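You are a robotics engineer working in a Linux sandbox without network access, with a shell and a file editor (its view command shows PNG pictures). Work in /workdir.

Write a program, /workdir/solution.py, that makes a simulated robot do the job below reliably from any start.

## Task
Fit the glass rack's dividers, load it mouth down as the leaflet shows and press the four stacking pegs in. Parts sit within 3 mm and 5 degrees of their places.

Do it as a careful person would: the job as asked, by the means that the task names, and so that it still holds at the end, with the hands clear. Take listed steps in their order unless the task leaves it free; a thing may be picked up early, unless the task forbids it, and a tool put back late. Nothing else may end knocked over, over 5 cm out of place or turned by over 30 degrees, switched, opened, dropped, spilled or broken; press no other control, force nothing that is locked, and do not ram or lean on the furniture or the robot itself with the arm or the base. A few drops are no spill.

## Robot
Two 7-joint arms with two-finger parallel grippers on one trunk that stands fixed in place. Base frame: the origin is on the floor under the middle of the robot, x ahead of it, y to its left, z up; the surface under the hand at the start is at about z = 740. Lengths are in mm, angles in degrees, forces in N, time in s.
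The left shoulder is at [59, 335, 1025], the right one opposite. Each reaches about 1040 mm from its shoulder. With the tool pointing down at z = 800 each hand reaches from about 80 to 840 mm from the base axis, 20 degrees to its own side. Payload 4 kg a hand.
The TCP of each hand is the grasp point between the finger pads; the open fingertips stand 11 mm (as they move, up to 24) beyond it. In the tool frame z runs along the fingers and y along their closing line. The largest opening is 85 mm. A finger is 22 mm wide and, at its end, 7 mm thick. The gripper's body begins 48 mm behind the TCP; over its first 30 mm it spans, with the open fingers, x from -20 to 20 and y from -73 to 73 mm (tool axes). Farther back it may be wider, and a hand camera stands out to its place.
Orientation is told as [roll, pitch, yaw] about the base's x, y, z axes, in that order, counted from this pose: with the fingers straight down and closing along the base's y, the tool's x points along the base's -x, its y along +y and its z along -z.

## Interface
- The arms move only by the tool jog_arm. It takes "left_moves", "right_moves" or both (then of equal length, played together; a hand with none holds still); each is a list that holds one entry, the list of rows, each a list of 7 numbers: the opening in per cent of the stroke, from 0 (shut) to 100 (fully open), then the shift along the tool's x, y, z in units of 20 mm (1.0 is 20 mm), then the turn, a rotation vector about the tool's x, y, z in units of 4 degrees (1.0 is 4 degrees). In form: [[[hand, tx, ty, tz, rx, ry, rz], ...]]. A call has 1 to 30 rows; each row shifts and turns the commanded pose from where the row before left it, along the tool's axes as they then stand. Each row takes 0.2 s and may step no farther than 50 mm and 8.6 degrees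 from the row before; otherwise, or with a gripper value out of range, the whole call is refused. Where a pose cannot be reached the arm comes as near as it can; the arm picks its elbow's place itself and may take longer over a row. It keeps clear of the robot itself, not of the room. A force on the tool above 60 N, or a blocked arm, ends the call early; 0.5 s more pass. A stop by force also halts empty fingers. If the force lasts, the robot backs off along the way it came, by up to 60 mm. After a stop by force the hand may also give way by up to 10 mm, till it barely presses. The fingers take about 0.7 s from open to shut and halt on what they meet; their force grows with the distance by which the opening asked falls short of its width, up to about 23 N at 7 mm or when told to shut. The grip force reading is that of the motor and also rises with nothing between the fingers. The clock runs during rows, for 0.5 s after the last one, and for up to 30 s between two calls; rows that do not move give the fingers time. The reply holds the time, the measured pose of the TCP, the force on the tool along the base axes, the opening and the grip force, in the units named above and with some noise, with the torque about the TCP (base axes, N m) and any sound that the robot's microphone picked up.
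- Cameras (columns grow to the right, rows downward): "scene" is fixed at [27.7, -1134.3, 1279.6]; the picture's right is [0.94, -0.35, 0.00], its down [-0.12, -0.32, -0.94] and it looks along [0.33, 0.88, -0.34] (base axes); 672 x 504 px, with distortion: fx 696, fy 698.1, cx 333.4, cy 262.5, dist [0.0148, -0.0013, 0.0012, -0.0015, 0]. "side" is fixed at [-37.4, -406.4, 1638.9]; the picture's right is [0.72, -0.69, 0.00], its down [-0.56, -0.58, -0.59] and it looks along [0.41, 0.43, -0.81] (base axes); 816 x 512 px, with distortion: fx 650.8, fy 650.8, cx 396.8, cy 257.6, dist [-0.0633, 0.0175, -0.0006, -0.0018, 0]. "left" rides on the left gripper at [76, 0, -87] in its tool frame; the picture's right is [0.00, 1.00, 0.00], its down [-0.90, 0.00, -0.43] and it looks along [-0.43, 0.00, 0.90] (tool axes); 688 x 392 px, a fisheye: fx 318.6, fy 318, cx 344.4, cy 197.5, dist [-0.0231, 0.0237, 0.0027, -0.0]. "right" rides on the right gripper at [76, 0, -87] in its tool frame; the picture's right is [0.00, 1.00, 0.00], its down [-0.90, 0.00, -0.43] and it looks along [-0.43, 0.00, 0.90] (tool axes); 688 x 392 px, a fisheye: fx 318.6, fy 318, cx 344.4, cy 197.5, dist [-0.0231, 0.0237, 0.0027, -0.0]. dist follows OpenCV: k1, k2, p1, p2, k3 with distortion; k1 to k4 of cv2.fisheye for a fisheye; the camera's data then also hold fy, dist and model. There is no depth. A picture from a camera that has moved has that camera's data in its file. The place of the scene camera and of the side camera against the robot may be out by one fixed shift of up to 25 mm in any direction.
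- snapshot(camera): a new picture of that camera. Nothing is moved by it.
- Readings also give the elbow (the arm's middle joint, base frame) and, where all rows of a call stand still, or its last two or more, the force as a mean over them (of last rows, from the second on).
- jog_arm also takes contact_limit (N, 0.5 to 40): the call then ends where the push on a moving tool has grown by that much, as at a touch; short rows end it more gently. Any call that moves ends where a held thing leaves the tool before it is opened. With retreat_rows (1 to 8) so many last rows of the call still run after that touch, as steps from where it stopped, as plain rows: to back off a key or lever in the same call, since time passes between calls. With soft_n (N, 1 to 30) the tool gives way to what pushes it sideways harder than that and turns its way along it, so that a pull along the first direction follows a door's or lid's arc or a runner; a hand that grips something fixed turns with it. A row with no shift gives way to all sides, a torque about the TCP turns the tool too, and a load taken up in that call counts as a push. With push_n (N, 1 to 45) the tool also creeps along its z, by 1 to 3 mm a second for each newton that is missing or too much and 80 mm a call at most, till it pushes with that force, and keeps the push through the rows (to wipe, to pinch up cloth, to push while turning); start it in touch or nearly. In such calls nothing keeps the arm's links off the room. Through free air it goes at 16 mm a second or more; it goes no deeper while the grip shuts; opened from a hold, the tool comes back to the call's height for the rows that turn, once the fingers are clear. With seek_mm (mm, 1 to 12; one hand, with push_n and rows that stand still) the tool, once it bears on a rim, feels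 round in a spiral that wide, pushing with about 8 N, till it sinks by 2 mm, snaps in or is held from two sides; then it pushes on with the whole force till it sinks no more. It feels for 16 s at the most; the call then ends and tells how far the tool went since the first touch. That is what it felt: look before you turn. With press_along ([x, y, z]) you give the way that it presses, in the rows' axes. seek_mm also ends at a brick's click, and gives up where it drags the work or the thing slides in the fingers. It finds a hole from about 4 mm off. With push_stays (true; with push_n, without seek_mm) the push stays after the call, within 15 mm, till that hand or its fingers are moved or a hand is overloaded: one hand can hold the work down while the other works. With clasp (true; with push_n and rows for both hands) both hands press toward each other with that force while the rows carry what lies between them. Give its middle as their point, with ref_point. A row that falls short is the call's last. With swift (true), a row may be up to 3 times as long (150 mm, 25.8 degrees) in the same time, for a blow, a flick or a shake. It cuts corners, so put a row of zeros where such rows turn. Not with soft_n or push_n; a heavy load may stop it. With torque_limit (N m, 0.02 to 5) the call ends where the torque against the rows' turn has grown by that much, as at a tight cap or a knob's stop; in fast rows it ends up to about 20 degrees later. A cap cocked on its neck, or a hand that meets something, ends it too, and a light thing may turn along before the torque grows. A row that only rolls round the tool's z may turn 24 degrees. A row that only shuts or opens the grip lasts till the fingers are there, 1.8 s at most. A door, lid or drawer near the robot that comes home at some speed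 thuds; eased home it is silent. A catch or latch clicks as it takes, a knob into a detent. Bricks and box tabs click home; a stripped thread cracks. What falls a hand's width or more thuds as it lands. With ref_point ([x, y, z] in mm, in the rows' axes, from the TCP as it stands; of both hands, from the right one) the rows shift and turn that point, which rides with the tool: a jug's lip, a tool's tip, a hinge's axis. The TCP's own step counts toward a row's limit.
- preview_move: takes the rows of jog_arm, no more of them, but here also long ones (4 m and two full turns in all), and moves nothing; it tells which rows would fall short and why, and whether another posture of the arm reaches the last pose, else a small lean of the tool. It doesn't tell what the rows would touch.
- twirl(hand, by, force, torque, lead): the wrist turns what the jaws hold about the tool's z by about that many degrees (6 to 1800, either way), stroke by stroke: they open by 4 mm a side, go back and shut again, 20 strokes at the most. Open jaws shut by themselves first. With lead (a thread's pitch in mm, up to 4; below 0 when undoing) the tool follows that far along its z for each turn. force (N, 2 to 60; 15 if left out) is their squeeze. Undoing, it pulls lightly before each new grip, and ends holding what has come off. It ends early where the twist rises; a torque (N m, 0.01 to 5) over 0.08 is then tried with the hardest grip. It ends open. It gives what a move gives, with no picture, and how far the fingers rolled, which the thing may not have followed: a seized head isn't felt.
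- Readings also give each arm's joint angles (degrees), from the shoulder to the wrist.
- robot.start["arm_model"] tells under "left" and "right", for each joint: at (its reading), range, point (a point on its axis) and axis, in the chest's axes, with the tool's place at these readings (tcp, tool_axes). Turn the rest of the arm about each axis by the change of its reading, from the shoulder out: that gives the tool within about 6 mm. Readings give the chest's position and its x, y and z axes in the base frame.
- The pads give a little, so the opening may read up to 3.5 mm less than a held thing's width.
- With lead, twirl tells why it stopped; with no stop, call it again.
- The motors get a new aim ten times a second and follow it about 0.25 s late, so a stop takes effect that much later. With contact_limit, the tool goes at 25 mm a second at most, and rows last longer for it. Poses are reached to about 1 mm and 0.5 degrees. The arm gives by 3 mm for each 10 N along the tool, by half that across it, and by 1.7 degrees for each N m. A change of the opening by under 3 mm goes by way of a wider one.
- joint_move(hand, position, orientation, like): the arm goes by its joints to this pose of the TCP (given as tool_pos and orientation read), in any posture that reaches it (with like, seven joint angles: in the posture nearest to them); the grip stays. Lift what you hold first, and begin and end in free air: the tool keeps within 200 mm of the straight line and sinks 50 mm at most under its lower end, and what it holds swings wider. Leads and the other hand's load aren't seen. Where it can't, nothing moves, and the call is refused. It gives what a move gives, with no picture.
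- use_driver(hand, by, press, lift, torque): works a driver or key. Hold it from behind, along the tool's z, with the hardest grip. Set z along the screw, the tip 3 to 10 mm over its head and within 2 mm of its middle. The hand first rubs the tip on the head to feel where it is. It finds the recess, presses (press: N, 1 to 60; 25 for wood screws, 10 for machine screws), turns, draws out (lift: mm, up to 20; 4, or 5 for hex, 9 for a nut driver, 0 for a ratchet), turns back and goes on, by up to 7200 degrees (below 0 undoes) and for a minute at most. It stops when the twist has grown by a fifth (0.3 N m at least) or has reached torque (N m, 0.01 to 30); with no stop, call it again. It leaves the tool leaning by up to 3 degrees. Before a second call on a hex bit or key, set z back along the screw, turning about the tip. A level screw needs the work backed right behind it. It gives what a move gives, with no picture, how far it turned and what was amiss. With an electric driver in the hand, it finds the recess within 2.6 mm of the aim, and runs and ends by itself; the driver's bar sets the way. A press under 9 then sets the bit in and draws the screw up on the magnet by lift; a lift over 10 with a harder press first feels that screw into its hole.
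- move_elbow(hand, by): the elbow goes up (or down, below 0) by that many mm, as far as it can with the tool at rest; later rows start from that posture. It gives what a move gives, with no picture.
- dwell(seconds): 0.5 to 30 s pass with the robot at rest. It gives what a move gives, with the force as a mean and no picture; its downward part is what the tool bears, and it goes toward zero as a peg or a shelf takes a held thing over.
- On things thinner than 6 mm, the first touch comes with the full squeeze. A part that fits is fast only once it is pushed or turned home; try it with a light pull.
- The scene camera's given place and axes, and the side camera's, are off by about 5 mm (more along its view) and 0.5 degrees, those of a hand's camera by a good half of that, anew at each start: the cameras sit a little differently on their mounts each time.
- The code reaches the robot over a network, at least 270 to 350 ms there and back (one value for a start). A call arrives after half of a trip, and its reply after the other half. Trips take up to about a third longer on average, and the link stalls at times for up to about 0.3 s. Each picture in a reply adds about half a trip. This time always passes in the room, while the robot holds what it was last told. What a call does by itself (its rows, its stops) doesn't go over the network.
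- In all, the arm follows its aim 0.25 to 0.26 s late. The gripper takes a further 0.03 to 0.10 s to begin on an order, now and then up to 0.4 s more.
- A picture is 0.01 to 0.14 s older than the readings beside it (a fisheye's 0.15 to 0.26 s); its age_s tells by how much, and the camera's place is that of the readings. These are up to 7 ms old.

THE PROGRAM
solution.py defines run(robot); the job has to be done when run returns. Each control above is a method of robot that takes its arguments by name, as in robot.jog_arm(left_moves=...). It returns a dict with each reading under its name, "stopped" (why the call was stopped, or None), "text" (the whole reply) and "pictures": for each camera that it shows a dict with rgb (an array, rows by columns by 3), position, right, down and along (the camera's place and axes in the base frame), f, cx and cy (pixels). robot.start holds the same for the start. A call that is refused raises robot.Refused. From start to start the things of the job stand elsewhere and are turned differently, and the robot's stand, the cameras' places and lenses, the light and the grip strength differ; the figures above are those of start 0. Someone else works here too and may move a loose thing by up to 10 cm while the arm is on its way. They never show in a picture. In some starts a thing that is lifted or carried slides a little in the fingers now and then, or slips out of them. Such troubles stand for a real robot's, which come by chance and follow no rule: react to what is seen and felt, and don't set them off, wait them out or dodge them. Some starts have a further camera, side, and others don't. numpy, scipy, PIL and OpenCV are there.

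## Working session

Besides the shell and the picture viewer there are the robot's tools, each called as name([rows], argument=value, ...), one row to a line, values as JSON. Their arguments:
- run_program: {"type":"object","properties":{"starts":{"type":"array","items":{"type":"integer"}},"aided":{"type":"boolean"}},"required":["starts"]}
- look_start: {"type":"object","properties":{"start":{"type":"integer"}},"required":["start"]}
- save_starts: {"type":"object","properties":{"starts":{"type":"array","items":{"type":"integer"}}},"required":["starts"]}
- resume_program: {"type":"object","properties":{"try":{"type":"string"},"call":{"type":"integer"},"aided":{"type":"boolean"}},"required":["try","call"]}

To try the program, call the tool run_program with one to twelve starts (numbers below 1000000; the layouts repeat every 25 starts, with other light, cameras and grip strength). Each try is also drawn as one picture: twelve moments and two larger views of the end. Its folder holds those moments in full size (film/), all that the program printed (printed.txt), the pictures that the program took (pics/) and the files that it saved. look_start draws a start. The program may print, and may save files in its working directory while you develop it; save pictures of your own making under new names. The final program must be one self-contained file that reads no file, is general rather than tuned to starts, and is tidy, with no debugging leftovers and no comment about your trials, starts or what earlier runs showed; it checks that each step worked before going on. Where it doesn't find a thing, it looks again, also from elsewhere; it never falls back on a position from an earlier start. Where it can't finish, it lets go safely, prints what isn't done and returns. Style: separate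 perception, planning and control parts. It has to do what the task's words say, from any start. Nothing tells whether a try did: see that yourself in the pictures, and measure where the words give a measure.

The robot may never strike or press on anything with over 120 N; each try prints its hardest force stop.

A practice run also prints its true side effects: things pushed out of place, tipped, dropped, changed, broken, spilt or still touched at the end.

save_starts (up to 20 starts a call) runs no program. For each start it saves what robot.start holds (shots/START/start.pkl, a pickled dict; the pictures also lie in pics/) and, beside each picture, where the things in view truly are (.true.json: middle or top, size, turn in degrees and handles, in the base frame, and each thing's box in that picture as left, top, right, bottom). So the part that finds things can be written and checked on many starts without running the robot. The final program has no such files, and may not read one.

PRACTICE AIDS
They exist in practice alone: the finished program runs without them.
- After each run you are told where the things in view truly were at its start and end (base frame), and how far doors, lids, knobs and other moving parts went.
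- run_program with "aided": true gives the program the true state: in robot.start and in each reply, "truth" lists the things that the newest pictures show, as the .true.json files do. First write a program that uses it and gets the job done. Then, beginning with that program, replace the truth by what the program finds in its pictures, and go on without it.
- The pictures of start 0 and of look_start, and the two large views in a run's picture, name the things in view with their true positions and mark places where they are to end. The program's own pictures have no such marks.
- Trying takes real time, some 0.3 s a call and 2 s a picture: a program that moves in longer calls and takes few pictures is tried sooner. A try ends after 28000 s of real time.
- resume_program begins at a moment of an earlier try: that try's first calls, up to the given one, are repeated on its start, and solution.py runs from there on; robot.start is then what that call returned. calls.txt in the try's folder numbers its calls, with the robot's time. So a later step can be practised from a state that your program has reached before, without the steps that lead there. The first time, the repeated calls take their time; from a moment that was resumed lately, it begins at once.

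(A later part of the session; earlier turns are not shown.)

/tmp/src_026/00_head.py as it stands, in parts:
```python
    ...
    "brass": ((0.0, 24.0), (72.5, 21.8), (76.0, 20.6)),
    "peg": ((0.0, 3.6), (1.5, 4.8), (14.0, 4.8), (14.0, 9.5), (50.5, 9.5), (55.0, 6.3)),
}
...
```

```bash
cd /workdir && cat src/30_parts.py
```

```text
# ---- Dividers, glasses and pegs

def round_edges(kind, bases, axes, eye, count):
    """The edges of a round part in many poses, as seen from the eye.

    Gives points, tangents, the way out, whether each lies on the outline and whether it can be seen.
    """
    outline = np.array(OUTLINE[kind])
    axes = np.broadcast_to(axes, bases.shape)[:, None]
    to_eye = eye - bases[:, None]
    eye_h = np.sum(to_eye * axes, axis=2, keepdims=True)
    eye_r = np.maximum(np.linalg.norm(to_eye - eye_h * axes, axis=2, keepdims=True), 1e-6)
    front = (to_eye - eye_h * axes) / eye_r
    side = np.cross(axes, front)
    faces = [(0.0, -1.0)] + [unit([dh, -dr]) for dh, dr in np.diff(outline, axis=0)] + [(0.0, 1.0)]
    pieces = []

    def add(h, r, cos, sin, tangent, out, on_outline, seen):
        shape = np.broadcast_shapes(np.shape(h), cos.shape, eye_h.shape)[:2]
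        share = (PIN - h) / np.maximum(eye_h - h, 1e-6)
        crossing = np.hypot(r * cos + share * (eye_r - r * cos), r * sin * (1 - share))
        behind_head = (kind == "peg") & (h < PIN) & (eye_h > PIN) & (crossing < outline[:, 1].max() + 0.7)
        vectors = bases[:, None] + h * axes + r * (cos * front + sin * side), tangent, out
        pieces.append([np.broadcast_to(v, (*shape, 3)) for v in vectors]
                      + [np.broadcast_to(flag, (*shape, 1))[..., 0] for flag in (on_outline, seen & ~behind_head)])

    for k, (h, r) in enumerate(outline):
        if r < outline[:, 1].max() and k + 1 < len(outline) and outline[k + 1, 0] == h:
            continue
        cos, sin = circle(max(12, round(count * r / 25))).T[:2, None, :, None]
        below, above = (n[0] * (eye_r * cos - r) + n[1] * (eye_h - h) > 0 for n in faces[k:k + 2])
        normal = np.add(faces[k], faces[k + 1])
        add(h, r, cos, sin, cos * side - sin * front, normal[0] * (cos * front + sin * side) + normal[1] * axes,
            below ^ above, below | above if k == len(outline) - 1 and kind in GLASSES else below ^ above)
    for (h0, r0), (h1, r1) in zip(outline, outline[1:]):
        if h1 - h0 > 8:
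            slope = (r1 - r0) / (h1 - h0)
            h = np.linspace(h0 + 2, h1 - 2, max(3, round(count * (h1 - h0) / 160)))[None, :, None]
            graze = (r0 + slope * (eye_h - h0)) / eye_r
            cos = np.clip(graze, -1, 1)
            for sin in (np.sqrt(1 - cos * cos), -np.sqrt(1 - cos * cos)):
                out = cos * front + sin * side
                add(h, r0 + slope * (h - h0), cos, sin, axes + slope * out, out, True, np.abs(graze) < 0.97)
    return [np.concatenate(column, axis=1) for column in zip(*pieces)]


def divider_edges(kind, pose, eye):
    """Like round_edges, for one divider. The corners on its slotted side are chamfered."""
    half = np.array([DIVIDER_HALF, DIVIDER_THICK / 2, DIVIDER_HEIGHT / 2])
    eye = pose.local(eye) - half * EZ
    runs = (np.linspace(-88, 88, 36), np.array([-0.4, 0.0, 0.4] * 3), np.linspace(-22, 22, 12))
    rows = []
    for along, run in enumerate(runs):
        for signs in itertools.product((-1, 1), repeat=2):
            normals = np.delete(np.eye(3), along, axis=0) * np.array(signs)[:, None]
            out = normals.sum(axis=0)
            first, second = normals @ (eye - out * half) > 0
            shown = first != second and (along != 1 or out[2] > 0)
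            corner = out * half
            if along == 1 and (out[2] > 0) == (kind == "blue"):
                corner -= DIVIDER_CHAMFER * normals[int(out @ (eye - corner) > 0) ^ int(first)]
            rows += [(corner + s * np.eye(3)[along] + half * EZ, np.eye(3)[along], out, shown) for s in run]
    points, tangents, out, shown = (np.array(column) for column in zip(*rows))
    return pose.apply(points), tangents @ pose.R.T, out @ pose.R.T, shown, shown


def part_edges(part, eye):
    if part.kind in DIVIDERS:
        return divider_edges(part.kind, part.pose, eye)
    return [a[0] for a in round_edges(part.kind, part.pose.p[None], part.axis, eye, 90 if part.kind == "peg" else 56)]


def part_matches(view, part, reach, obstacles):
    """A part's edge points found in a view: points, pixels, normals; and how many were sought."""
    points, tangents, out, on_outline, seen = part_edges(part, view.pose.p)
    sought = seen & (on_outline | (part.kind == "clear"))
    sought[sought] = view.sees(points[sought], obstacles)
    points = points[sought]
    pixels, normals = view.normals(points, tangents[sought], out[sought])
    if part.kind == "clear":
        offset, found = view.edge_offsets(view.grey, pixels, normals, reach, 0, 2.0)
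        doubled = np.column_stack([normals[:, 0] ** 2 - normals[:, 1] ** 2, 2 * normals[:, 0] * normals[:, 1]])
        found &= np.sum(view.sample(view.grain, pixels + offset[:, None] * normals) * doubled, axis=1) > 0.15
    else:
        sure, amount = view.tint(part.kind)
        image, least = (sure, 0.15) if reach > 3 else (amount, 6.0)
        offset, found = view.edge_offsets(image, pixels, normals, reach, -1, least)
        found &= view.sample(sure, pixels + (offset[:, None] - 1.5) * normals) > 0.3
    return points[found], (pixels + offset[:, None] * normals)[found], normals[found], len(points)


def fit_part(views, part, spread, frame=None, obstacles=(), reaches=(10, 6, 4, 2.5, 2)):
    """Lays a part's edges on those of the views. Its fit becomes the share of them that lie right.

    spread tells how far it may shift (mm) and turn (degrees) from its pose, along and about the frame's axes.
    """
    frame = frame or Pose(part.middle, np.eye(3))
    obstacles = [obstacle for obstacle in obstacles if obstacle.distance(part.middle) < 160]
    stiffness = np.diag(0.6 / np.square(np.maximum(spread, 1e-3)))
    inside, state = frame.inverse() @ part.pose, np.zeros(6)

    def placed():
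        return frame @ Pose(state[:3], from_rotvec(state[3:])) @ inside

    for reach in reaches:
        pose = placed()
        matches = [part_matches(view, Part(part.kind, pose), reach, obstacles) for view in views]
        if sum(len(m[0]) for m in matches) < 8:
            return Part(part.kind, pose)
        for _ in range(4):
            moved, errors, slopes = placed() @ pose.inverse(), [], []
            for view, (points, pixels, normals, _) in zip(views, matches):
                points = moved.apply(points)
                probes = view.project(points + np.vstack([np.zeros(3), 0.1 * frame.R.T])[:, None])
                across = np.sum((probes - pixels) * normals, axis=2)
                pull = (across[1:] - across[0]).T / 0.1
                errors.append(across[0])
                slopes.append(np.hstack([pull, np.radians(np.cross(frame.local(points) - state[:3], pull))]))
            errors, slopes = np.concatenate(errors), np.vstack(slopes)
            weighted = slopes.T / (1 + (errors / (reach / 3.5)) ** 2) / 3
            state = state - np.linalg.solve(weighted @ slopes + stiffness, weighted @ errors + stiffness @ state)
    part = Part(part.kind, placed(), np.sum(np.abs(errors) < 1.0) / max(sum(m[3] for m in matches), 40))
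    if part.kind == "clear":
        part.fit *= np.clip((veil_share(views, part, obstacles) - 0.3) / 0.3, 0, 1)
    return part


def veil_share(views, part, obstacles):
    """How much of a clear glass's body shows its tint; faint edges alone are found on a bare table too."""
    points = part.middle + 0.7 * (part.surface() - part.middle)
    tints = [view.sample(view.tint("clear")[0], view.project(points))[view.sees(points, obstacles)] for view in views]
    return sum(map(np.sum, tints)) / max(sum(map(len, tints)), 10)


def colour_share(views, kind, points):
    """For each row of points, the share of those in view that show the kind's colour (or a glint)."""
    shown = seen = 0
    for view in views:
        pixels = view.project(points)
        clear = view.sample(view.clear, pixels) > 0.99
        glint = view.sample(view.rgb, pixels).min(axis=-1) > 235 if kind == "brass" else 0
        shown = shown + np.sum(np.maximum(view.sample(view.tint(kind)[0], pixels), 0.5 * glint) * clear, axis=-1)
        seen = seen + clear.sum(axis=-1)
    return shown / np.maximum(seen, points.shape[-2] / 2)


def core_points(kind, bases, axes):
    return bases[:, None] + np.linspace(0.35, 0.85, 4)[:, None] * height_of(kind) * axes[:, None]


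def grain_along(view, points, tangents):
    """How well the view's edges run along the tangents at these points, from -1 to 1."""
    pixels = view.project(points)
    u, v = np.moveaxis(unit(view.project(points + tangents) - pixels), -1, 0)
    grain = view.sample(cv2.GaussianBlur(view.grain, (0, 0), 1.6), pixels)
    return grain[..., 0] * (v * v - u * u) - grain[..., 1] * 2 * u * v


def outline_scores(views, kind, bases, axes):
    """How well the edges of the views run along those of a round part, for each of many poses."""
    total, count = np.zeros(len(bases)), np.zeros(len(bases))
    for view in views:
        rows = np.flatnonzero(view.sees(bases + axes * height_of(kind) / 2))
        for chunk in np.array_split(rows, 1 + len(rows) // 4000) if len(rows) else ():
            points, tangents, _, _, seen = round_edges(kind, bases[chunk], axes[chunk], view.pose.p, 18)
            total[chunk] += np.sum(seen * grain_along(view, points, tangents), axis=1)
            count[chunk] += seen.sum(axis=1)
    return total / (count + 25)


def round_guesses(views, kind, middles, axes, most):
    """The likeliest poses of a round part among all pairs of these middles and axes."""
    middles = middles[colour_share(views, kind, middles[:, None]) > 0.45]
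    middles, axes = np.repeat(middles, len(axes), axis=0), np.tile(axes, (len(middles), 1))
    bases = middles - axes * height_of(kind) / 2
    if not len(bases):
        return []
    scores = outline_scores(views, kind, bases, axes)
    scores += 0.5 * (colour_share(views, kind, core_points(kind, bases, axes)) - 0.7)
    guesses = []
    while len(guesses) < most and scores.max() > 0.1:
        best = scores.argmax()
        guesses.append(Pose(bases[best], axes_around(axes[best])))
        scores[(np.linalg.norm(middles - middles[best], axis=1) < 15) & (axes @ axes[best] > 0)] = 0
    return guesses


def divider_guesses(views, kind, floor):
    """Poses of dividers on edge that would explain the long patches of their colour."""
    guesses = []
    for view in views:
        mask = cv2.morphologyEx((view.tint(kind)[0] * view.clear > 0.5).astype(np.uint8), cv2.MORPH_CLOSE,
                                np.ones((5, 5), np.uint8))
        for contour in cv2.findContours(mask, cv2.RETR_EXTERNAL, cv2.CHAIN_APPROX_NONE)[0]:
            if len(contour) < 100:
                continue
            spots = view.on_level(contour[:, 0], TABLE + TRAY + DIVIDER_HEIGHT)
            spots = view.on_level(contour[:, 0], floor(spots.mean(axis=0)) + DIVIDER_HEIGHT)
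            along = np.linalg.svd(spots - spots.mean(axis=0), full_matrices=False)[2][0]
            across = np.cross(EZ, along)
            across *= np.sign(across @ (spots.mean(axis=0) - view.pose.p))
            a, b = np.percentile(spots @ along, (0.5, 99.5))
            if 0.6 < (b - a) / (2 * DIVIDER_HALF) < 1.4:
                far = np.percentile(spots @ across, 80) - DIVIDER_THICK / 2
                for middle in {a + DIVIDER_HALF, b - DIVIDER_HALF}:
                    foot = middle * along + far * across
                    guesses.append(level_pose(*foot[:2], floor(foot), heading(along)))
    return guesses


def level_grid(centre, reach, step, floor, height, taken):
    """Points of a grid at a height over the floor, without those at which something else is known to be."""
    xs, ys = (np.arange(c - r, c + r + 0.1, step) for c, r in zip(centre, np.broadcast_to(reach, 2)))
    points = box_corners(xs, ys, (0,))
    points[:, 2] = floor(points) + height
    for obstacle in taken:
        points = points[obstacle.distance(points) > 5]
    return points


def distinct(parts):
    """Keeps the best fitting of all parts that claim the same room."""
    kept = []
    for part in sorted(parts, key=lambda p: -p.fit):
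        if all(np.linalg.norm(part.middle - other.middle) > (14 if "peg" in (part.kind, other.kind) else 35)
               for other in kept):
            kept.append(part)
    return kept


def find_standing(views, kind, centre, reach, floor, taken):
    """The parts of a kind that stand within reach of the centre; floor gives the height under any point."""
    if kind in DIVIDERS:
        guesses, spread = divider_guesses(views, kind, floor), (20, 20, 0.7, 1, 0.3, 5)
    else:
        middles = level_grid(centre, reach, 3.0 if kind == "peg" else 4.0, floor, height_of(kind) / 2, taken)
        guesses, spread = round_guesses(views, kind, middles, EZ[None], 8), (10, 10, 0.5, 0, 0, 0)
    reaches = (5, 3, 2, 2) if kind == "clear" else (8, 5, 4, 2.5, 2)
    return distinct(fit_part(views, Part(kind, pose), spread, pose, reaches=reaches) for pose in guesses)


def find_lying(views, kind, centre, reach, floor, taken):
    """The round parts of a kind that lie on their side."""
    height = radius_of(kind, height_of(kind) / 2)
    middles = level_grid(centre, reach, 3.0 if kind == "peg" else 5.0, floor, height, taken)
    return distinct(fit_part(views, Part(kind, pose), (10, 10, 1, 3, 3, 10), reaches=(8, 5, 4, 2.5, 2))
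                    for pose in round_guesses(views, kind, middles, circle(24), 6))


def stray_colour(view, kind, obstacles):
    """An image that is up to 1 where a kind's colour shows and nothing known explains it, and down to -1 elsewhere."""
    stray = 2 * view.tint(kind)[0] - 1
    for obstacle in obstacles:
        if isinstance(obstacle, Part):
            behind = view.cover([obstacle.surface()], grow=3) > 0
            stray[behind] = 0 if HUES[obstacle.kind] == HUES[kind] else np.maximum(stray[behind], -0.3)
        elif isinstance(obstacle, Leaflet):
            page = box_corners(np.linspace(-PAGE_HALF, PAGE_HALF, 9), np.linspace(0, PAGE_TOP, 7), (0,))
            stray[view.cover([obstacle.page.apply(page)]) > 0] = 0
    return stray * view.clear


def stray_spot(view, kind, centre, obstacles):
    """Where the biggest unexplained patch of a kind's colour near the centre is; None if there is none."""
    width = 3.0 if kind == "peg" else 10.0 if kind == "clear" else 6.0
    stray = cv2.GaussianBlur(stray_colour(view, kind, obstacles), (0, 0), width)
    _, _, stats, middles = cv2.connectedComponentsWithStats((stray > 0.3).astype(np.uint8))
    spots = view.on_level(middles, TABLE + 30)
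    areas = stats[:, cv2.CC_STAT_AREA] * (np.linalg.norm(spots - centre, axis=1) < 260)
    areas[0] = 0
    return spots[areas.argmax()] if areas.max() > 2 * width ** 2 else None


def skin(kind):
    """Points over a part, from its middle, and for each its normal times its share of the whole skin."""
    if kind in DIVIDERS:
        points = box_corners(np.linspace(-88, 88, 12), (0,), (-20, 0, 20))
        return points, np.tile(EY / len(points), (len(points), 1))
    height = height_of(kind)
    rings = [(circle(7) * radius_of(kind, h) + h * EZ, circle(7) * 2 * radius_of(kind, h) * height / 42)
             for h in (np.arange(6) + 0.5) * height / 6]
    rings += [(circle(4) * 0.65 * radius_of(kind, h) + h * EZ, np.tile(EZ * radius_of(kind, h) ** 2 / 4, (4, 1)))
              for h in (0, height)]
    points, normals = (np.vstack(column) for column in zip(*rings))
    return points - height / 2 * EZ, normals / np.linalg.norm(normals, axis=1).sum()


def tumbled_guesses(views, kind, centre, obstacles):
    """Poses, however turned, in which a part would cover most of the stray colour round the centre, and little else."""
    random, (points, normals) = np.random.default_rng(0), skin(kind)
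    strays = [cv2.GaussianBlur(stray_colour(view, kind, obstacles), (0, 0), 2.0) for view in views]

    def scores(middles, turns):
        spots, faces = (np.einsum("nij,kj->nki", turns.as_matrix(), rows) for rows in (points, normals))
        spots += middles[:, None]
        covered = sum(view.sample(stray, view.project(spots))
                      * np.abs(np.einsum("nki,ni->nk", faces, unit(view.pose.p - middles)))
                      for view, stray in zip(views, strays))
        return covered.sum(axis=1) - 0.05 * np.maximum(TABLE - spots[..., 2].min(axis=1), 0)

    step = 4.0 if kind == "peg" else 8.0
    middles = box_corners(*(c + np.arange(-12, 13) * step for c in centre[:2]), TABLE + np.arange(4.0, 130, step))
    depth = sum(view.sample(cv2.GaussianBlur(stray, (0, 0), step), view.project(middles))
                for view, stray in zip(views, strays))
    middles = np.repeat(middles[np.argsort(-depth)[:300]], 60, axis=0)
    turns = Rotation.random(len(middles), random)
    best, tries = np.argsort(-scores(middles, turns))[:24], 40
    for spread in np.geomspace(12, 1, 12):
        shifts, swings = spread * random.normal(size=(2, len(best) * tries, 3))
        shifts[::tries] = swings[::tries] = 0
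        middles = middles[best.repeat(tries)] + shifts * step / 8
        turns = turns[best.repeat(tries)] * Rotation.from_rotvec(swings * [2, 1, 1], degrees=True)
        merit = scores(middles, turns).reshape(-1, tries)
        best = (merit.argmax(axis=1) + tries * np.arange(len(best)))[np.argsort(-merit.max(axis=1))]
    return [Pose(middles[i] - R[:, 2] * height_of(kind) / 2, R) for i, R in zip(best[:8], turns[best[:8]].as_matrix())]


def find_tumbled(views, kind, centre, obstacles):
    """The part near the centre that has come to rest in whatever pose. The views must be from different sides."""
    def fitted(part):
        return fit_part(views, part, (8, 8, 8, 8, 8, 8), None, obstacles, (8, 5, 4, 2.5, 2, 2))

    def holes_filled(part):
        holes = part.pose.apply(box_corners(DIVIDER_HOLES, (0,), (DIVIDER_HOLE_ROW[kind],)))
        return colour_share(views, kind, holes) - 0.12 * part.axis[2]

    guesses = [Part(kind, pose) for pose in tumbled_guesses(views, kind, centre, obstacles)]
    part = max((fitted(part) for guess in guesses for part in (guess, guess.upended())), key=lambda p: p.fit)
    return fitted(min(part, part.upended(), key=holes_filled)) if kind in DIVIDERS else part


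def in_sight(views, part, obstacles):
    """Whether most of a part's outline would show in one of the views."""
    obstacles = [obstacle for obstacle in obstacles if obstacle.distance(part.middle) < 160]
    for view in views:
        points, _, _, on_outline, seen = part_edges(part, view.pose.p)
        points = points[on_outline & seen]
        if np.linalg.norm(part.middle - view.pose.p) < 480 and view.sees(points, obstacles).mean() > 0.6:
            return True
    return False


def refit(views, part, floor, obstacles):
    """Fits a part at rest anew, near the pose that it was known to have; what is on the floor stays on it."""
    gap = part.surface()[:, 2].min() - floor(part.middle)
    frame = Pose(part.middle, part.pose.R if part.kind in DIVIDERS and part.tilt < 5 else np.eye(3))
    if abs(gap) > 2.5 or 8 < part.tilt < 80:
        spread = (2, 2, 0.5 * len(views), 1.5, 1.5, 2)
    else:
        gap -= DIVIDER_THICK / 2 * abs(part.pose.R[2, 1]) if part.kind in DIVIDERS else 0
        part = Part(part.kind, part.pose.shifted(-gap * EZ))
        spread = (4, 4, 0.4, *((2, 2, 4) if part.tilt >= 5 else (0.7, 0.2, 2) if part.kind in DIVIDERS else (0, 0, 0)))
    fits = [fit_part(views, part, spread, frame, obstacles, (4, 2.5, 2))]
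    if fits[0].fit < SURE_FIT:
        fits.append(fit_part(views, part, spread, frame, obstacles, (10, 7, 4, 2.5, 2)))
    return max(fits, key=lambda p: p.fit)


def fit_held(views, kind, tool, in_hand, obstacles):
    """Finds how a part sits in the fingers; it can have slid along them and swung about their closing line."""
    pads = Pose(tool.apply([0, 0, 10]), tool.R)
    roll = 8 if kind in DIVIDERS and grip_width(kind, in_hand) > DIVIDER_THICK else 0.4
    best = None
    for x, z, swing in ((0, 0, 0), (0, 7, 0), (6, 3, 0), (-6, 3, 0), (0, 3, 9), (0, 3, -9), (0, 14, 0),
                        (12, 3, 0), (-12, 3, 0), (0, 3, 18), (0, 3, -18)):
        guess = pads @ Pose(np.array([x, 0, z]), turn(EY, swing)) @ pads.inverse() @ tool @ in_hand
        reaches = (4, 3, 2.5, 2) if best is None else (10, 7, 4, 2.5, 2)
        part = fit_part(views, Part(kind, guess), (3, 0.3, 3, roll, 3, 0.4), pads, obstacles, reaches)
        if best is None or part.fit > 1.25 * best.fit + 0.02:
            best = part
        if best.fit > SURE_FIT:
            break
    return Part(kind, tool.inverse() @ best.pose, best.fit)
```

```bash
cd /workdir && cat src/40_scene.py src/60_arm.py
```

```text
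# ---- What is known of the scene

SEARCH_ORDER = ("green", "brass", "blue", "yellow", "peg", "clear")


@dataclass(eq=False)
class Place:
    """Where a part belongs and, once it is there, how it truly sits; both in the rack's frame."""
    kind: str
    pose: Pose
    filled: Pose = None
    pressed: bool = False

    def error(self, part):
        """How far a part is off the place: sideways and upward in mm, and its turn in degrees."""
        shift = part.middle - Part(self.kind, self.pose).middle
        twist = wrap(part.pose.yaw - self.pose.yaw, 180) if self.kind in DIVIDERS else 0.0
        return np.hypot(*shift[:2]), shift[2], np.hypot(part.tilt, twist)

    def holds(self, part):
        aside, up, turned = self.error(part)
        if self.kind == "peg":
            return self.pressed and part.fit > FAINT_FIT and aside < 3 and up < 4.5 and turned < 6
        return part.fit > FAINT_FIT and aside < 2.4 and up < 2.6 and turned < 3.5

    def stands_proud(self, part):
        aside, up, turned = self.error(part)
        entered = part.fit > FAINT_FIT and aside < 4 and turned < 12
        return entered and (self.kind == "peg" or (self.kind in DIVIDERS and up > 1))

    @property
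    def done(self):
        return bool(self.filled) and self.holds(Part(self.kind, self.filled, 1.0))


def rack_places(plan):
    """All places in the order of the leaflet's steps."""
    places = [Place("blue", level_pose(x, 0, RACK_FLOOR, 90)) for x in (GUIDE, -GUIDE)]
    places += [Place("yellow", level_pose(0, y, RACK_FLOOR, 0)) for y in (GUIDE, -GUIDE)]
    places += [Place(kind, level_pose(*cell, RACK_FLOOR, 0)) for kind in GLASSES for cell in plan if plan[cell] == kind]
    return places + [Place("peg", level_pose(x, y, RACK_TOP - PIN, 0)) for x in (POST, -POST) for y in (POST, -POST)]


class Scene:
    """The rack, the leaflet and the parts, kept up to date from the pictures."""

    def __init__(self):
        self.rack = None
        self.leaflet = None
        self.trays = []
        self.fittings = []
        self.places = []
        self.loose = []
        self.mirages = []

    def seated(self, but=None):
        return [Part(place.kind, self.rack @ place.filled)
                for place in self.places if place.filled and place is not but]

    def things(self, but=None):
        return [part for part in self.loose if part is not but] + self.seated(but)

    def obstacles(self, but=None):
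        return (self.things(but) + (rack_blocks(self.rack) if self.rack else [])
                + ([self.leaflet] if self.leaflet else []))

    def missing(self, kind):
        return COUNT[kind] - sum(part.kind == kind for part in self.things())

    def floor(self, points):
        """The height of the table, or of the tray or the rack's floor on it, under these points."""
        height = np.full(np.shape(points)[:-1], TABLE)
        floors = [(tray, TRAY_HALF, TRAY) for tray in self.trays] + [(self.rack, RACK_INNER, RACK_FLOOR)]
        for pose, half, thickness in floors:
            height = np.where(np.all(np.abs(pose.local(points)[..., :2]) < half, axis=-1), TABLE + thickness, height)
        return height

    def find_trays(self, views):
        """Finds the trays round the dividers and the glasses that are known; the blue dividers tell the way round."""
        feet = {kind: [part.pose.p for part in self.loose if part.kind == kind] for kind in COUNT}
        self.trays, self.fittings = [], []
        if feet["blue"] and feet["yellow"]:
            blue, yellow = (np.mean(feet[kind], axis=0) for kind in DIVIDERS)
            row = level_pose(*(blue + yellow)[:2] / 2, TABLE, heading(blue - yellow))
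            self.trays.append(find_tray(views, [row @ level_pose(-np.mean(TRAY_SLOTS), 0, 0, 0)]))
            self.fittings += tray_blocks(self.trays[-1], fitted=True)
        if feet["green"] and feet["brass"]:
            x, y, _ = np.median(feet["green"] + feet["brass"], axis=0)
            yaw = self.trays[0].yaw if self.trays else 0
            self.trays.append(find_tray(views, [level_pose(x, y, TABLE, yaw + more) for more in (0, 90)]))
            self.fittings += tray_blocks(self.trays[-1], fitted=False)

    def over_rack(self, point, margin=0.0):
        return np.abs(self.rack.local(point)[:2]).max() < RACK_OUTER + margin

    def follow_rack(self, views, hiding=()):
        """Finds the rack where it was, or else wherever it has been moved to; tells whether it did."""
        def fitted(rack, reaches):
            carried = [Part(place.kind, rack @ place.filled) for place in self.places if place.filled]
            return fit_rack(views, rack, self.loose + carried + list(hiding), reaches)

        rack, share = fitted(self.rack, (3, 2, 2))
        if share < SURE_RACK_FIT:
            moved = [fitted(guess, (9, 6, 4, 2.5, 2)) for guess in (self.rack, search_known_rack(views, self.rack))]
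            rack, share = max([(rack, share + 0.03), *moved], key=lambda fit: fit[1])
        if share > RACK_FIT:
            self.rack = rack
        return share > RACK_FIT

    def refit(self, views, part):
        return refit(views, part, self.floor, self.obstacles(but=part))

    def has_room(self, part):
        inner = part.middle + 0.6 * (part.surface() - part.middle)
        if part.kind in GLASSES and part.tilt < 10:
            inner = inner[inner[:, 2] > part.middle[2] - 1]
        spots = [(thing.kind, thing.middle) for thing in self.things()] + self.mirages
        return (clearance(self.obstacles(), inner) > -1.0
                and all(kind != part.kind or np.linalg.norm(spot - part.middle) > 10 for kind, spot in spots))

    def admit(self, views, found):
        """Takes up the found parts that fit well; one too many of a kind has to fit clearly better than another."""
        for part in sorted(found, key=lambda p: -p.fit):
            known = [each for each in self.loose if each.kind == part.kind]
            rival = min(known, key=lambda p: p.fit) if known and self.missing(part.kind) <= 0 else None
            if (rival or self.missing(part.kind) > 0) and self.has_room(part):
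                part = self.refit(views, part)
                if part.fit > max(GOOD_FIT, rival.fit + 0.1 if rival else 0):
                    self.loose = [each for each in self.loose if each is not rival] + [part]

    def discover(self, views, kind, centre, reach):
        """Looks near the centre for parts of a kind that stand or lie, unless all of them are surely known."""
        if self.missing(kind) <= 0 and all(part.fit > DOUBTFUL_FIT for part in self.loose if part.kind == kind):
            return
        taken = self.obstacles()
        found = find_standing(views, kind, centre, reach, self.floor, taken)
        if kind == "peg" or (kind in GLASSES and np.max(reach) < 260
                             and sum(p.fit > SURE_FIT and self.has_room(p) for p in found) < self.missing(kind)):
            found += find_lying(views, kind, centre, reach, self.floor, taken)
        self.admit(views, found)

    def examine(self, views, kind, centre):
        """Looks for a part at the centre that may have come to rest in any pose."""
        taken = self.obstacles()
        tumbled = find_tumbled(views, kind, centre, taken)
        tumbled.fit -= 0.08
        level = find_standing(views, kind, centre, 50.0, self.floor, taken)
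        self.admit(views, [self.refit(views, part) for part in level] + [tumbled])

    def recheck(self, views, centre, reach):
        """Looks whether the loose parts near the centre are still there, and where those that aren't have gone."""
        for part in list(self.loose):
            if part.distance(centre) > reach or not in_sight(views, part, self.obstacles(but=part)):
                continue
            seen = self.refit(views, part)
            if seen.fit > GOOD_FIT:
                part.pose, part.fit = seen.pose, seen.fit
            else:
                self.loose.remove(part)
        for kind in SEARCH_ORDER:
            self.discover(views, kind, centre, reach + 20)

    def measure(self, views, place):
        """The part that sits at a place as the views show it, in the rack's frame."""
        guess = Part(place.kind, self.rack @ (place.filled or place.pose))
        spread = (1, 1, 1.5, 0.3, 0.7, 0.7) if place.kind in DIVIDERS else (4, 4, 1, 0.7, 0.7, 0)
        if place.kind == "peg":
            spread = (0.7, 0.7, 4, 1.5, 1.5, 0)
        others = self.obstacles(but=place)
        part = max((fit_part(views, guess, spread, Pose(guess.middle, guess.pose.R), others, reaches)
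                    for reaches in ((3, 2.5, 2), (10, 6, 4, 2.5, 2))), key=lambda p: p.fit)
        return Part(part.kind, self.rack.inverse() @ part.pose, part.fit)


# ======================================================================================
# Control
# ======================================================================================

ARM_SPRING = 1.2  # N for each mm that a pressing hand stays behind its aim
PEG_PUSH = 20.0
ELBOW_OUT = [-40, 20, -60, 95, 20, 70, 140]
EASY_JOINTS = np.array([[-115, 5, -150, 0, -80, 0, -180], [110, 126, 35, 145, 120, 117, 180]])


class Setback(Exception):
    """A step did not work out; the job takes stock and tries again."""


class Arm:
    """One arm: moves its hand along straight lines, works its fingers and takes its pictures."""

    def __init__(self, robot, side, readings):
        self.robot, self.side, self.readings = robot, side, readings
        self.mount = np.zeros(9)
        self.aim = self.pose
        self.asked = self.opening
        self.casts = []
        self.other = None

    def read(self, name):
        return self.readings[f"{self.side}_{name}"]

    @property
    def pose(self):
        angles = Rotation.from_euler("xyz", self.read("orientation"), degrees=True)
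        return Pose(self.read("tool_pos") + self.mount[6:], angles.as_matrix() @ TOOL_DOWN)

    @property
    def opening(self):
        return float(self.read("grip_width"))

    @property
    def force(self):
        return np.array(self.read("ft_force"), float)

    @property
    def pressing(self):
        return np.linalg.norm(self.force) > 3

    @property
    def stopped(self):
        return self.readings.get("stopped") or ""

    @property
    def heard(self):
        return str(self.readings.get("heard") or "")

    @property
    def twisted(self):
        """Whether the arm has got into a posture from which its joints soon come to their ends."""
        joints = np.array(self.read("joint angles"))
        return bool(np.any((joints < EASY_JOINTS[0]) | (joints > EASY_JOINTS[1])))

    def set_mount(self, mount):
        self.aim = self.aim.shifted(mount[6:] - self.mount[6:])
        self.mount = mount

    def _rows(self, poses):
        hand = float(np.clip(100 * self.asked / STROKE, 0, 100))
        return [[hand, *(a.local(b.p) / 20).tolist(), *(to_rotvec(a.R.T @ b.R) / 4).tolist()]
                for a, b in zip([self.aim, *poses], poses)]

    def _note(self, reply):
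        self.readings.clear()
        self.readings.update(reply)

    def _jog(self, poses, **options):
        try:
            self._note(self.robot.jog_arm(**{f"{self.side}_moves": [self._rows(poses)]}, **options))
        except self.robot.Refused as refusal:
            raise Setback(f"a move of the {self.side} hand was refused") from refusal
        self.aim = poses[-1]
        if self.stopped or "push_n" in options or not (self.pressing or self.pose.near(self.aim, 6, 1.5)):
            self.aim = self.pose
        elif not self.pressing:
            shift, rotation = self.pose.p - self.aim.p, to_rotvec(self.aim.R.T @ self.pose.R)
            self.aim = Pose(self.aim.p + 0.4 * shift, self.aim.R @ from_rotvec(0.4 * rotation))

    def can_pass(self, waypoints):
        """Asks the robot whether the arm would reach all along this way."""
        poses = path_through(self.side, [self.aim, *waypoints], 400.0, 75.0)
        poses = [b for a, b in zip([None, *poses], poses) if a is not b]
        try:
            reply = self.robot.preview_move(**{f"{self.side}_moves": [self._rows(poses[:30])]})
        except self.robot.Refused:
            return True
        return "fall short" not in reply["text"]

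    def move(self, *waypoints, step=40.0, **options):
        """Goes through the waypoints; tells whether the hand got there without a stop."""
        kept = [self.aim]
        for pose in waypoints[:-1]:
            if not pose.near(kept[-1], 2, 1):
                kept.append(pose)
        poses = path_through(self.side, kept + [waypoints[-1]], step)
        poses += poses[-1:] * (1 if len(poses) < 6 or options else 3)
        for first in range(0, len(poses), 30):
            self._jog(poses[first:first + 30], **options)
            goal = poses[first:first + 30][-1]
            if not (self.stopped or options or self.pose.near(goal, 6, 3)) and self.pose.near(goal, 20, 6):
                self._jog([goal] * 2)
            if self.stopped or not self.pose.near(goal, 6, 3):
                return False
        return True

    def untwist(self, point):
        """Goes by the joints to a point, with the tool pointing down and the elbow up and out."""
        with suppress(self.robot.Refused):
            self._note(self.robot.joint_move(hand=self.side, position=(point - self.mount[6:]).tolist(),
                                             orientation=[0, 0, 0], like=ELBOW_OUT))
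            self.aim = self.pose

    def nudge(self, goal, **options):
        """Moves by the difference between the goal and the hand's measured pose."""
        pose = self.pose
        return self.move(Pose(self.aim.p + goal.p - pose.p, goal.R @ pose.R.T @ self.aim.R), **options)

    def settle(self, goal, within=0.5, tries=3):
        """Trims the hand's pose by small moves until it is within so many mm of the goal, sideways."""
        for _ in range(tries):
            shift, rotation = goal.p - self.pose.p, to_rotvec(self.pose.R.T @ goal.R)
            if np.linalg.norm(shift[:2]) < within and abs(shift[2]) < 1.5 and np.linalg.norm(rotation) < 0.5:
                break
            if not self.nudge(goal):
                break

    def feel_to(self, goal, limit, slack):
        """Goes slowly to the goal or to a touch, and on again if over slack mm remain; gives the mm that remain."""
        way = unit(goal.p - self.pose.p)
        left = (goal.p - self.pose.p) @ way
        for _ in range(4):
            self.nudge(goal, step=5.0, contact_limit=limit)
            before, left = left, (goal.p - self.pose.p) @ way
            if left < slack or before - left < 1.5 or "left the tool" in self.stopped:
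                break
        return float(left)

    def press(self, force, most):
        """Presses straight down up to the force or by most mm, then eases off; gives what was heard."""
        start, sounds = self.pose.p[2], ""
        for _ in range(3):
            missing, left = force - self.force[2], most - (start - self.pose.p[2])
            if missing < 3 or left < 0.5:
                break
            self.move(raised(self.aim, -missing / ARM_SPRING - min(left, 8)), step=5.0, contact_limit=float(missing))
            sounds += self.heard
            if self.stopped:
                break
        self.ease()
        return sounds

    def ease(self):
        """Takes the push off whatever the hand presses on."""
        if self.pressing:
            self.move(self.pose, step=10.0)

    def seek(self, force, width):
        """Presses down and feels round for a hole; gives what was heard."""
        self._jog([self.aim] * 3, push_n=force, seek_mm=width, press_along=(-EZ @ self.aim.R).tolist())
        return self.heard

    def grip(self, opening):
        self.asked = opening
        self._jog([self.aim] * 2)

    def draw_back(self, by):
        """Opens the fingers a little and draws the hand back along them."""
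        self.grip(min(self.opening + 14, STROKE))
        self.move(backed(self.aim, by), step=20.0)

    def block(self, tool=None):
        """Boxes round the hand and its camera, for the other hand to keep clear of."""
        tool = tool or self.pose
        return [Block.spanning(tool, (-60, 85), (-85, 85), (-380, 35)),
                Block.spanning(tool, (0, 120), (-45, 45), (-140, -65))]

    def view(self, picture):
        solids = [arm.pose.apply(part) for arm in (self, self.other) for part in finger_parts(arm.opening)]
        ball = np.vstack([np.eye(3), -np.eye(3), unit(box_corners(*[(-1, 1)] * 3))]) * 1.15
        solids += [self.other.pose.apply(b[:3] + b[3] * ball) for b in body_balls()]
        view = View(picture, solids, self.mount)
        self.casts.append(view.cast)
        view.cast = np.median(self.casts, axis=0)
        return view

    def look(self):
        return self.view(self.robot.snapshot(camera=self.side)["pictures"][self.side])
```

```bash
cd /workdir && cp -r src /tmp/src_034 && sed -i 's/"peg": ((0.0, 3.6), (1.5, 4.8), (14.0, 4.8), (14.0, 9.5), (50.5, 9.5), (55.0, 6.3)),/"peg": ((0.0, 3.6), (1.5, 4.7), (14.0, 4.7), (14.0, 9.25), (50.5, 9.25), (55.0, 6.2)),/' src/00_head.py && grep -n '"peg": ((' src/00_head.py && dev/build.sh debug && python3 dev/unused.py
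```

```text
53:    "peg": ((0.0, 3.6), (1.5, 4.7), (14.0, 4.7), (14.0, 9.25), (50.5, 9.25), (55.0, 6.2)),
unused arg _ut r
unused arg _ut p
undefined set()
```

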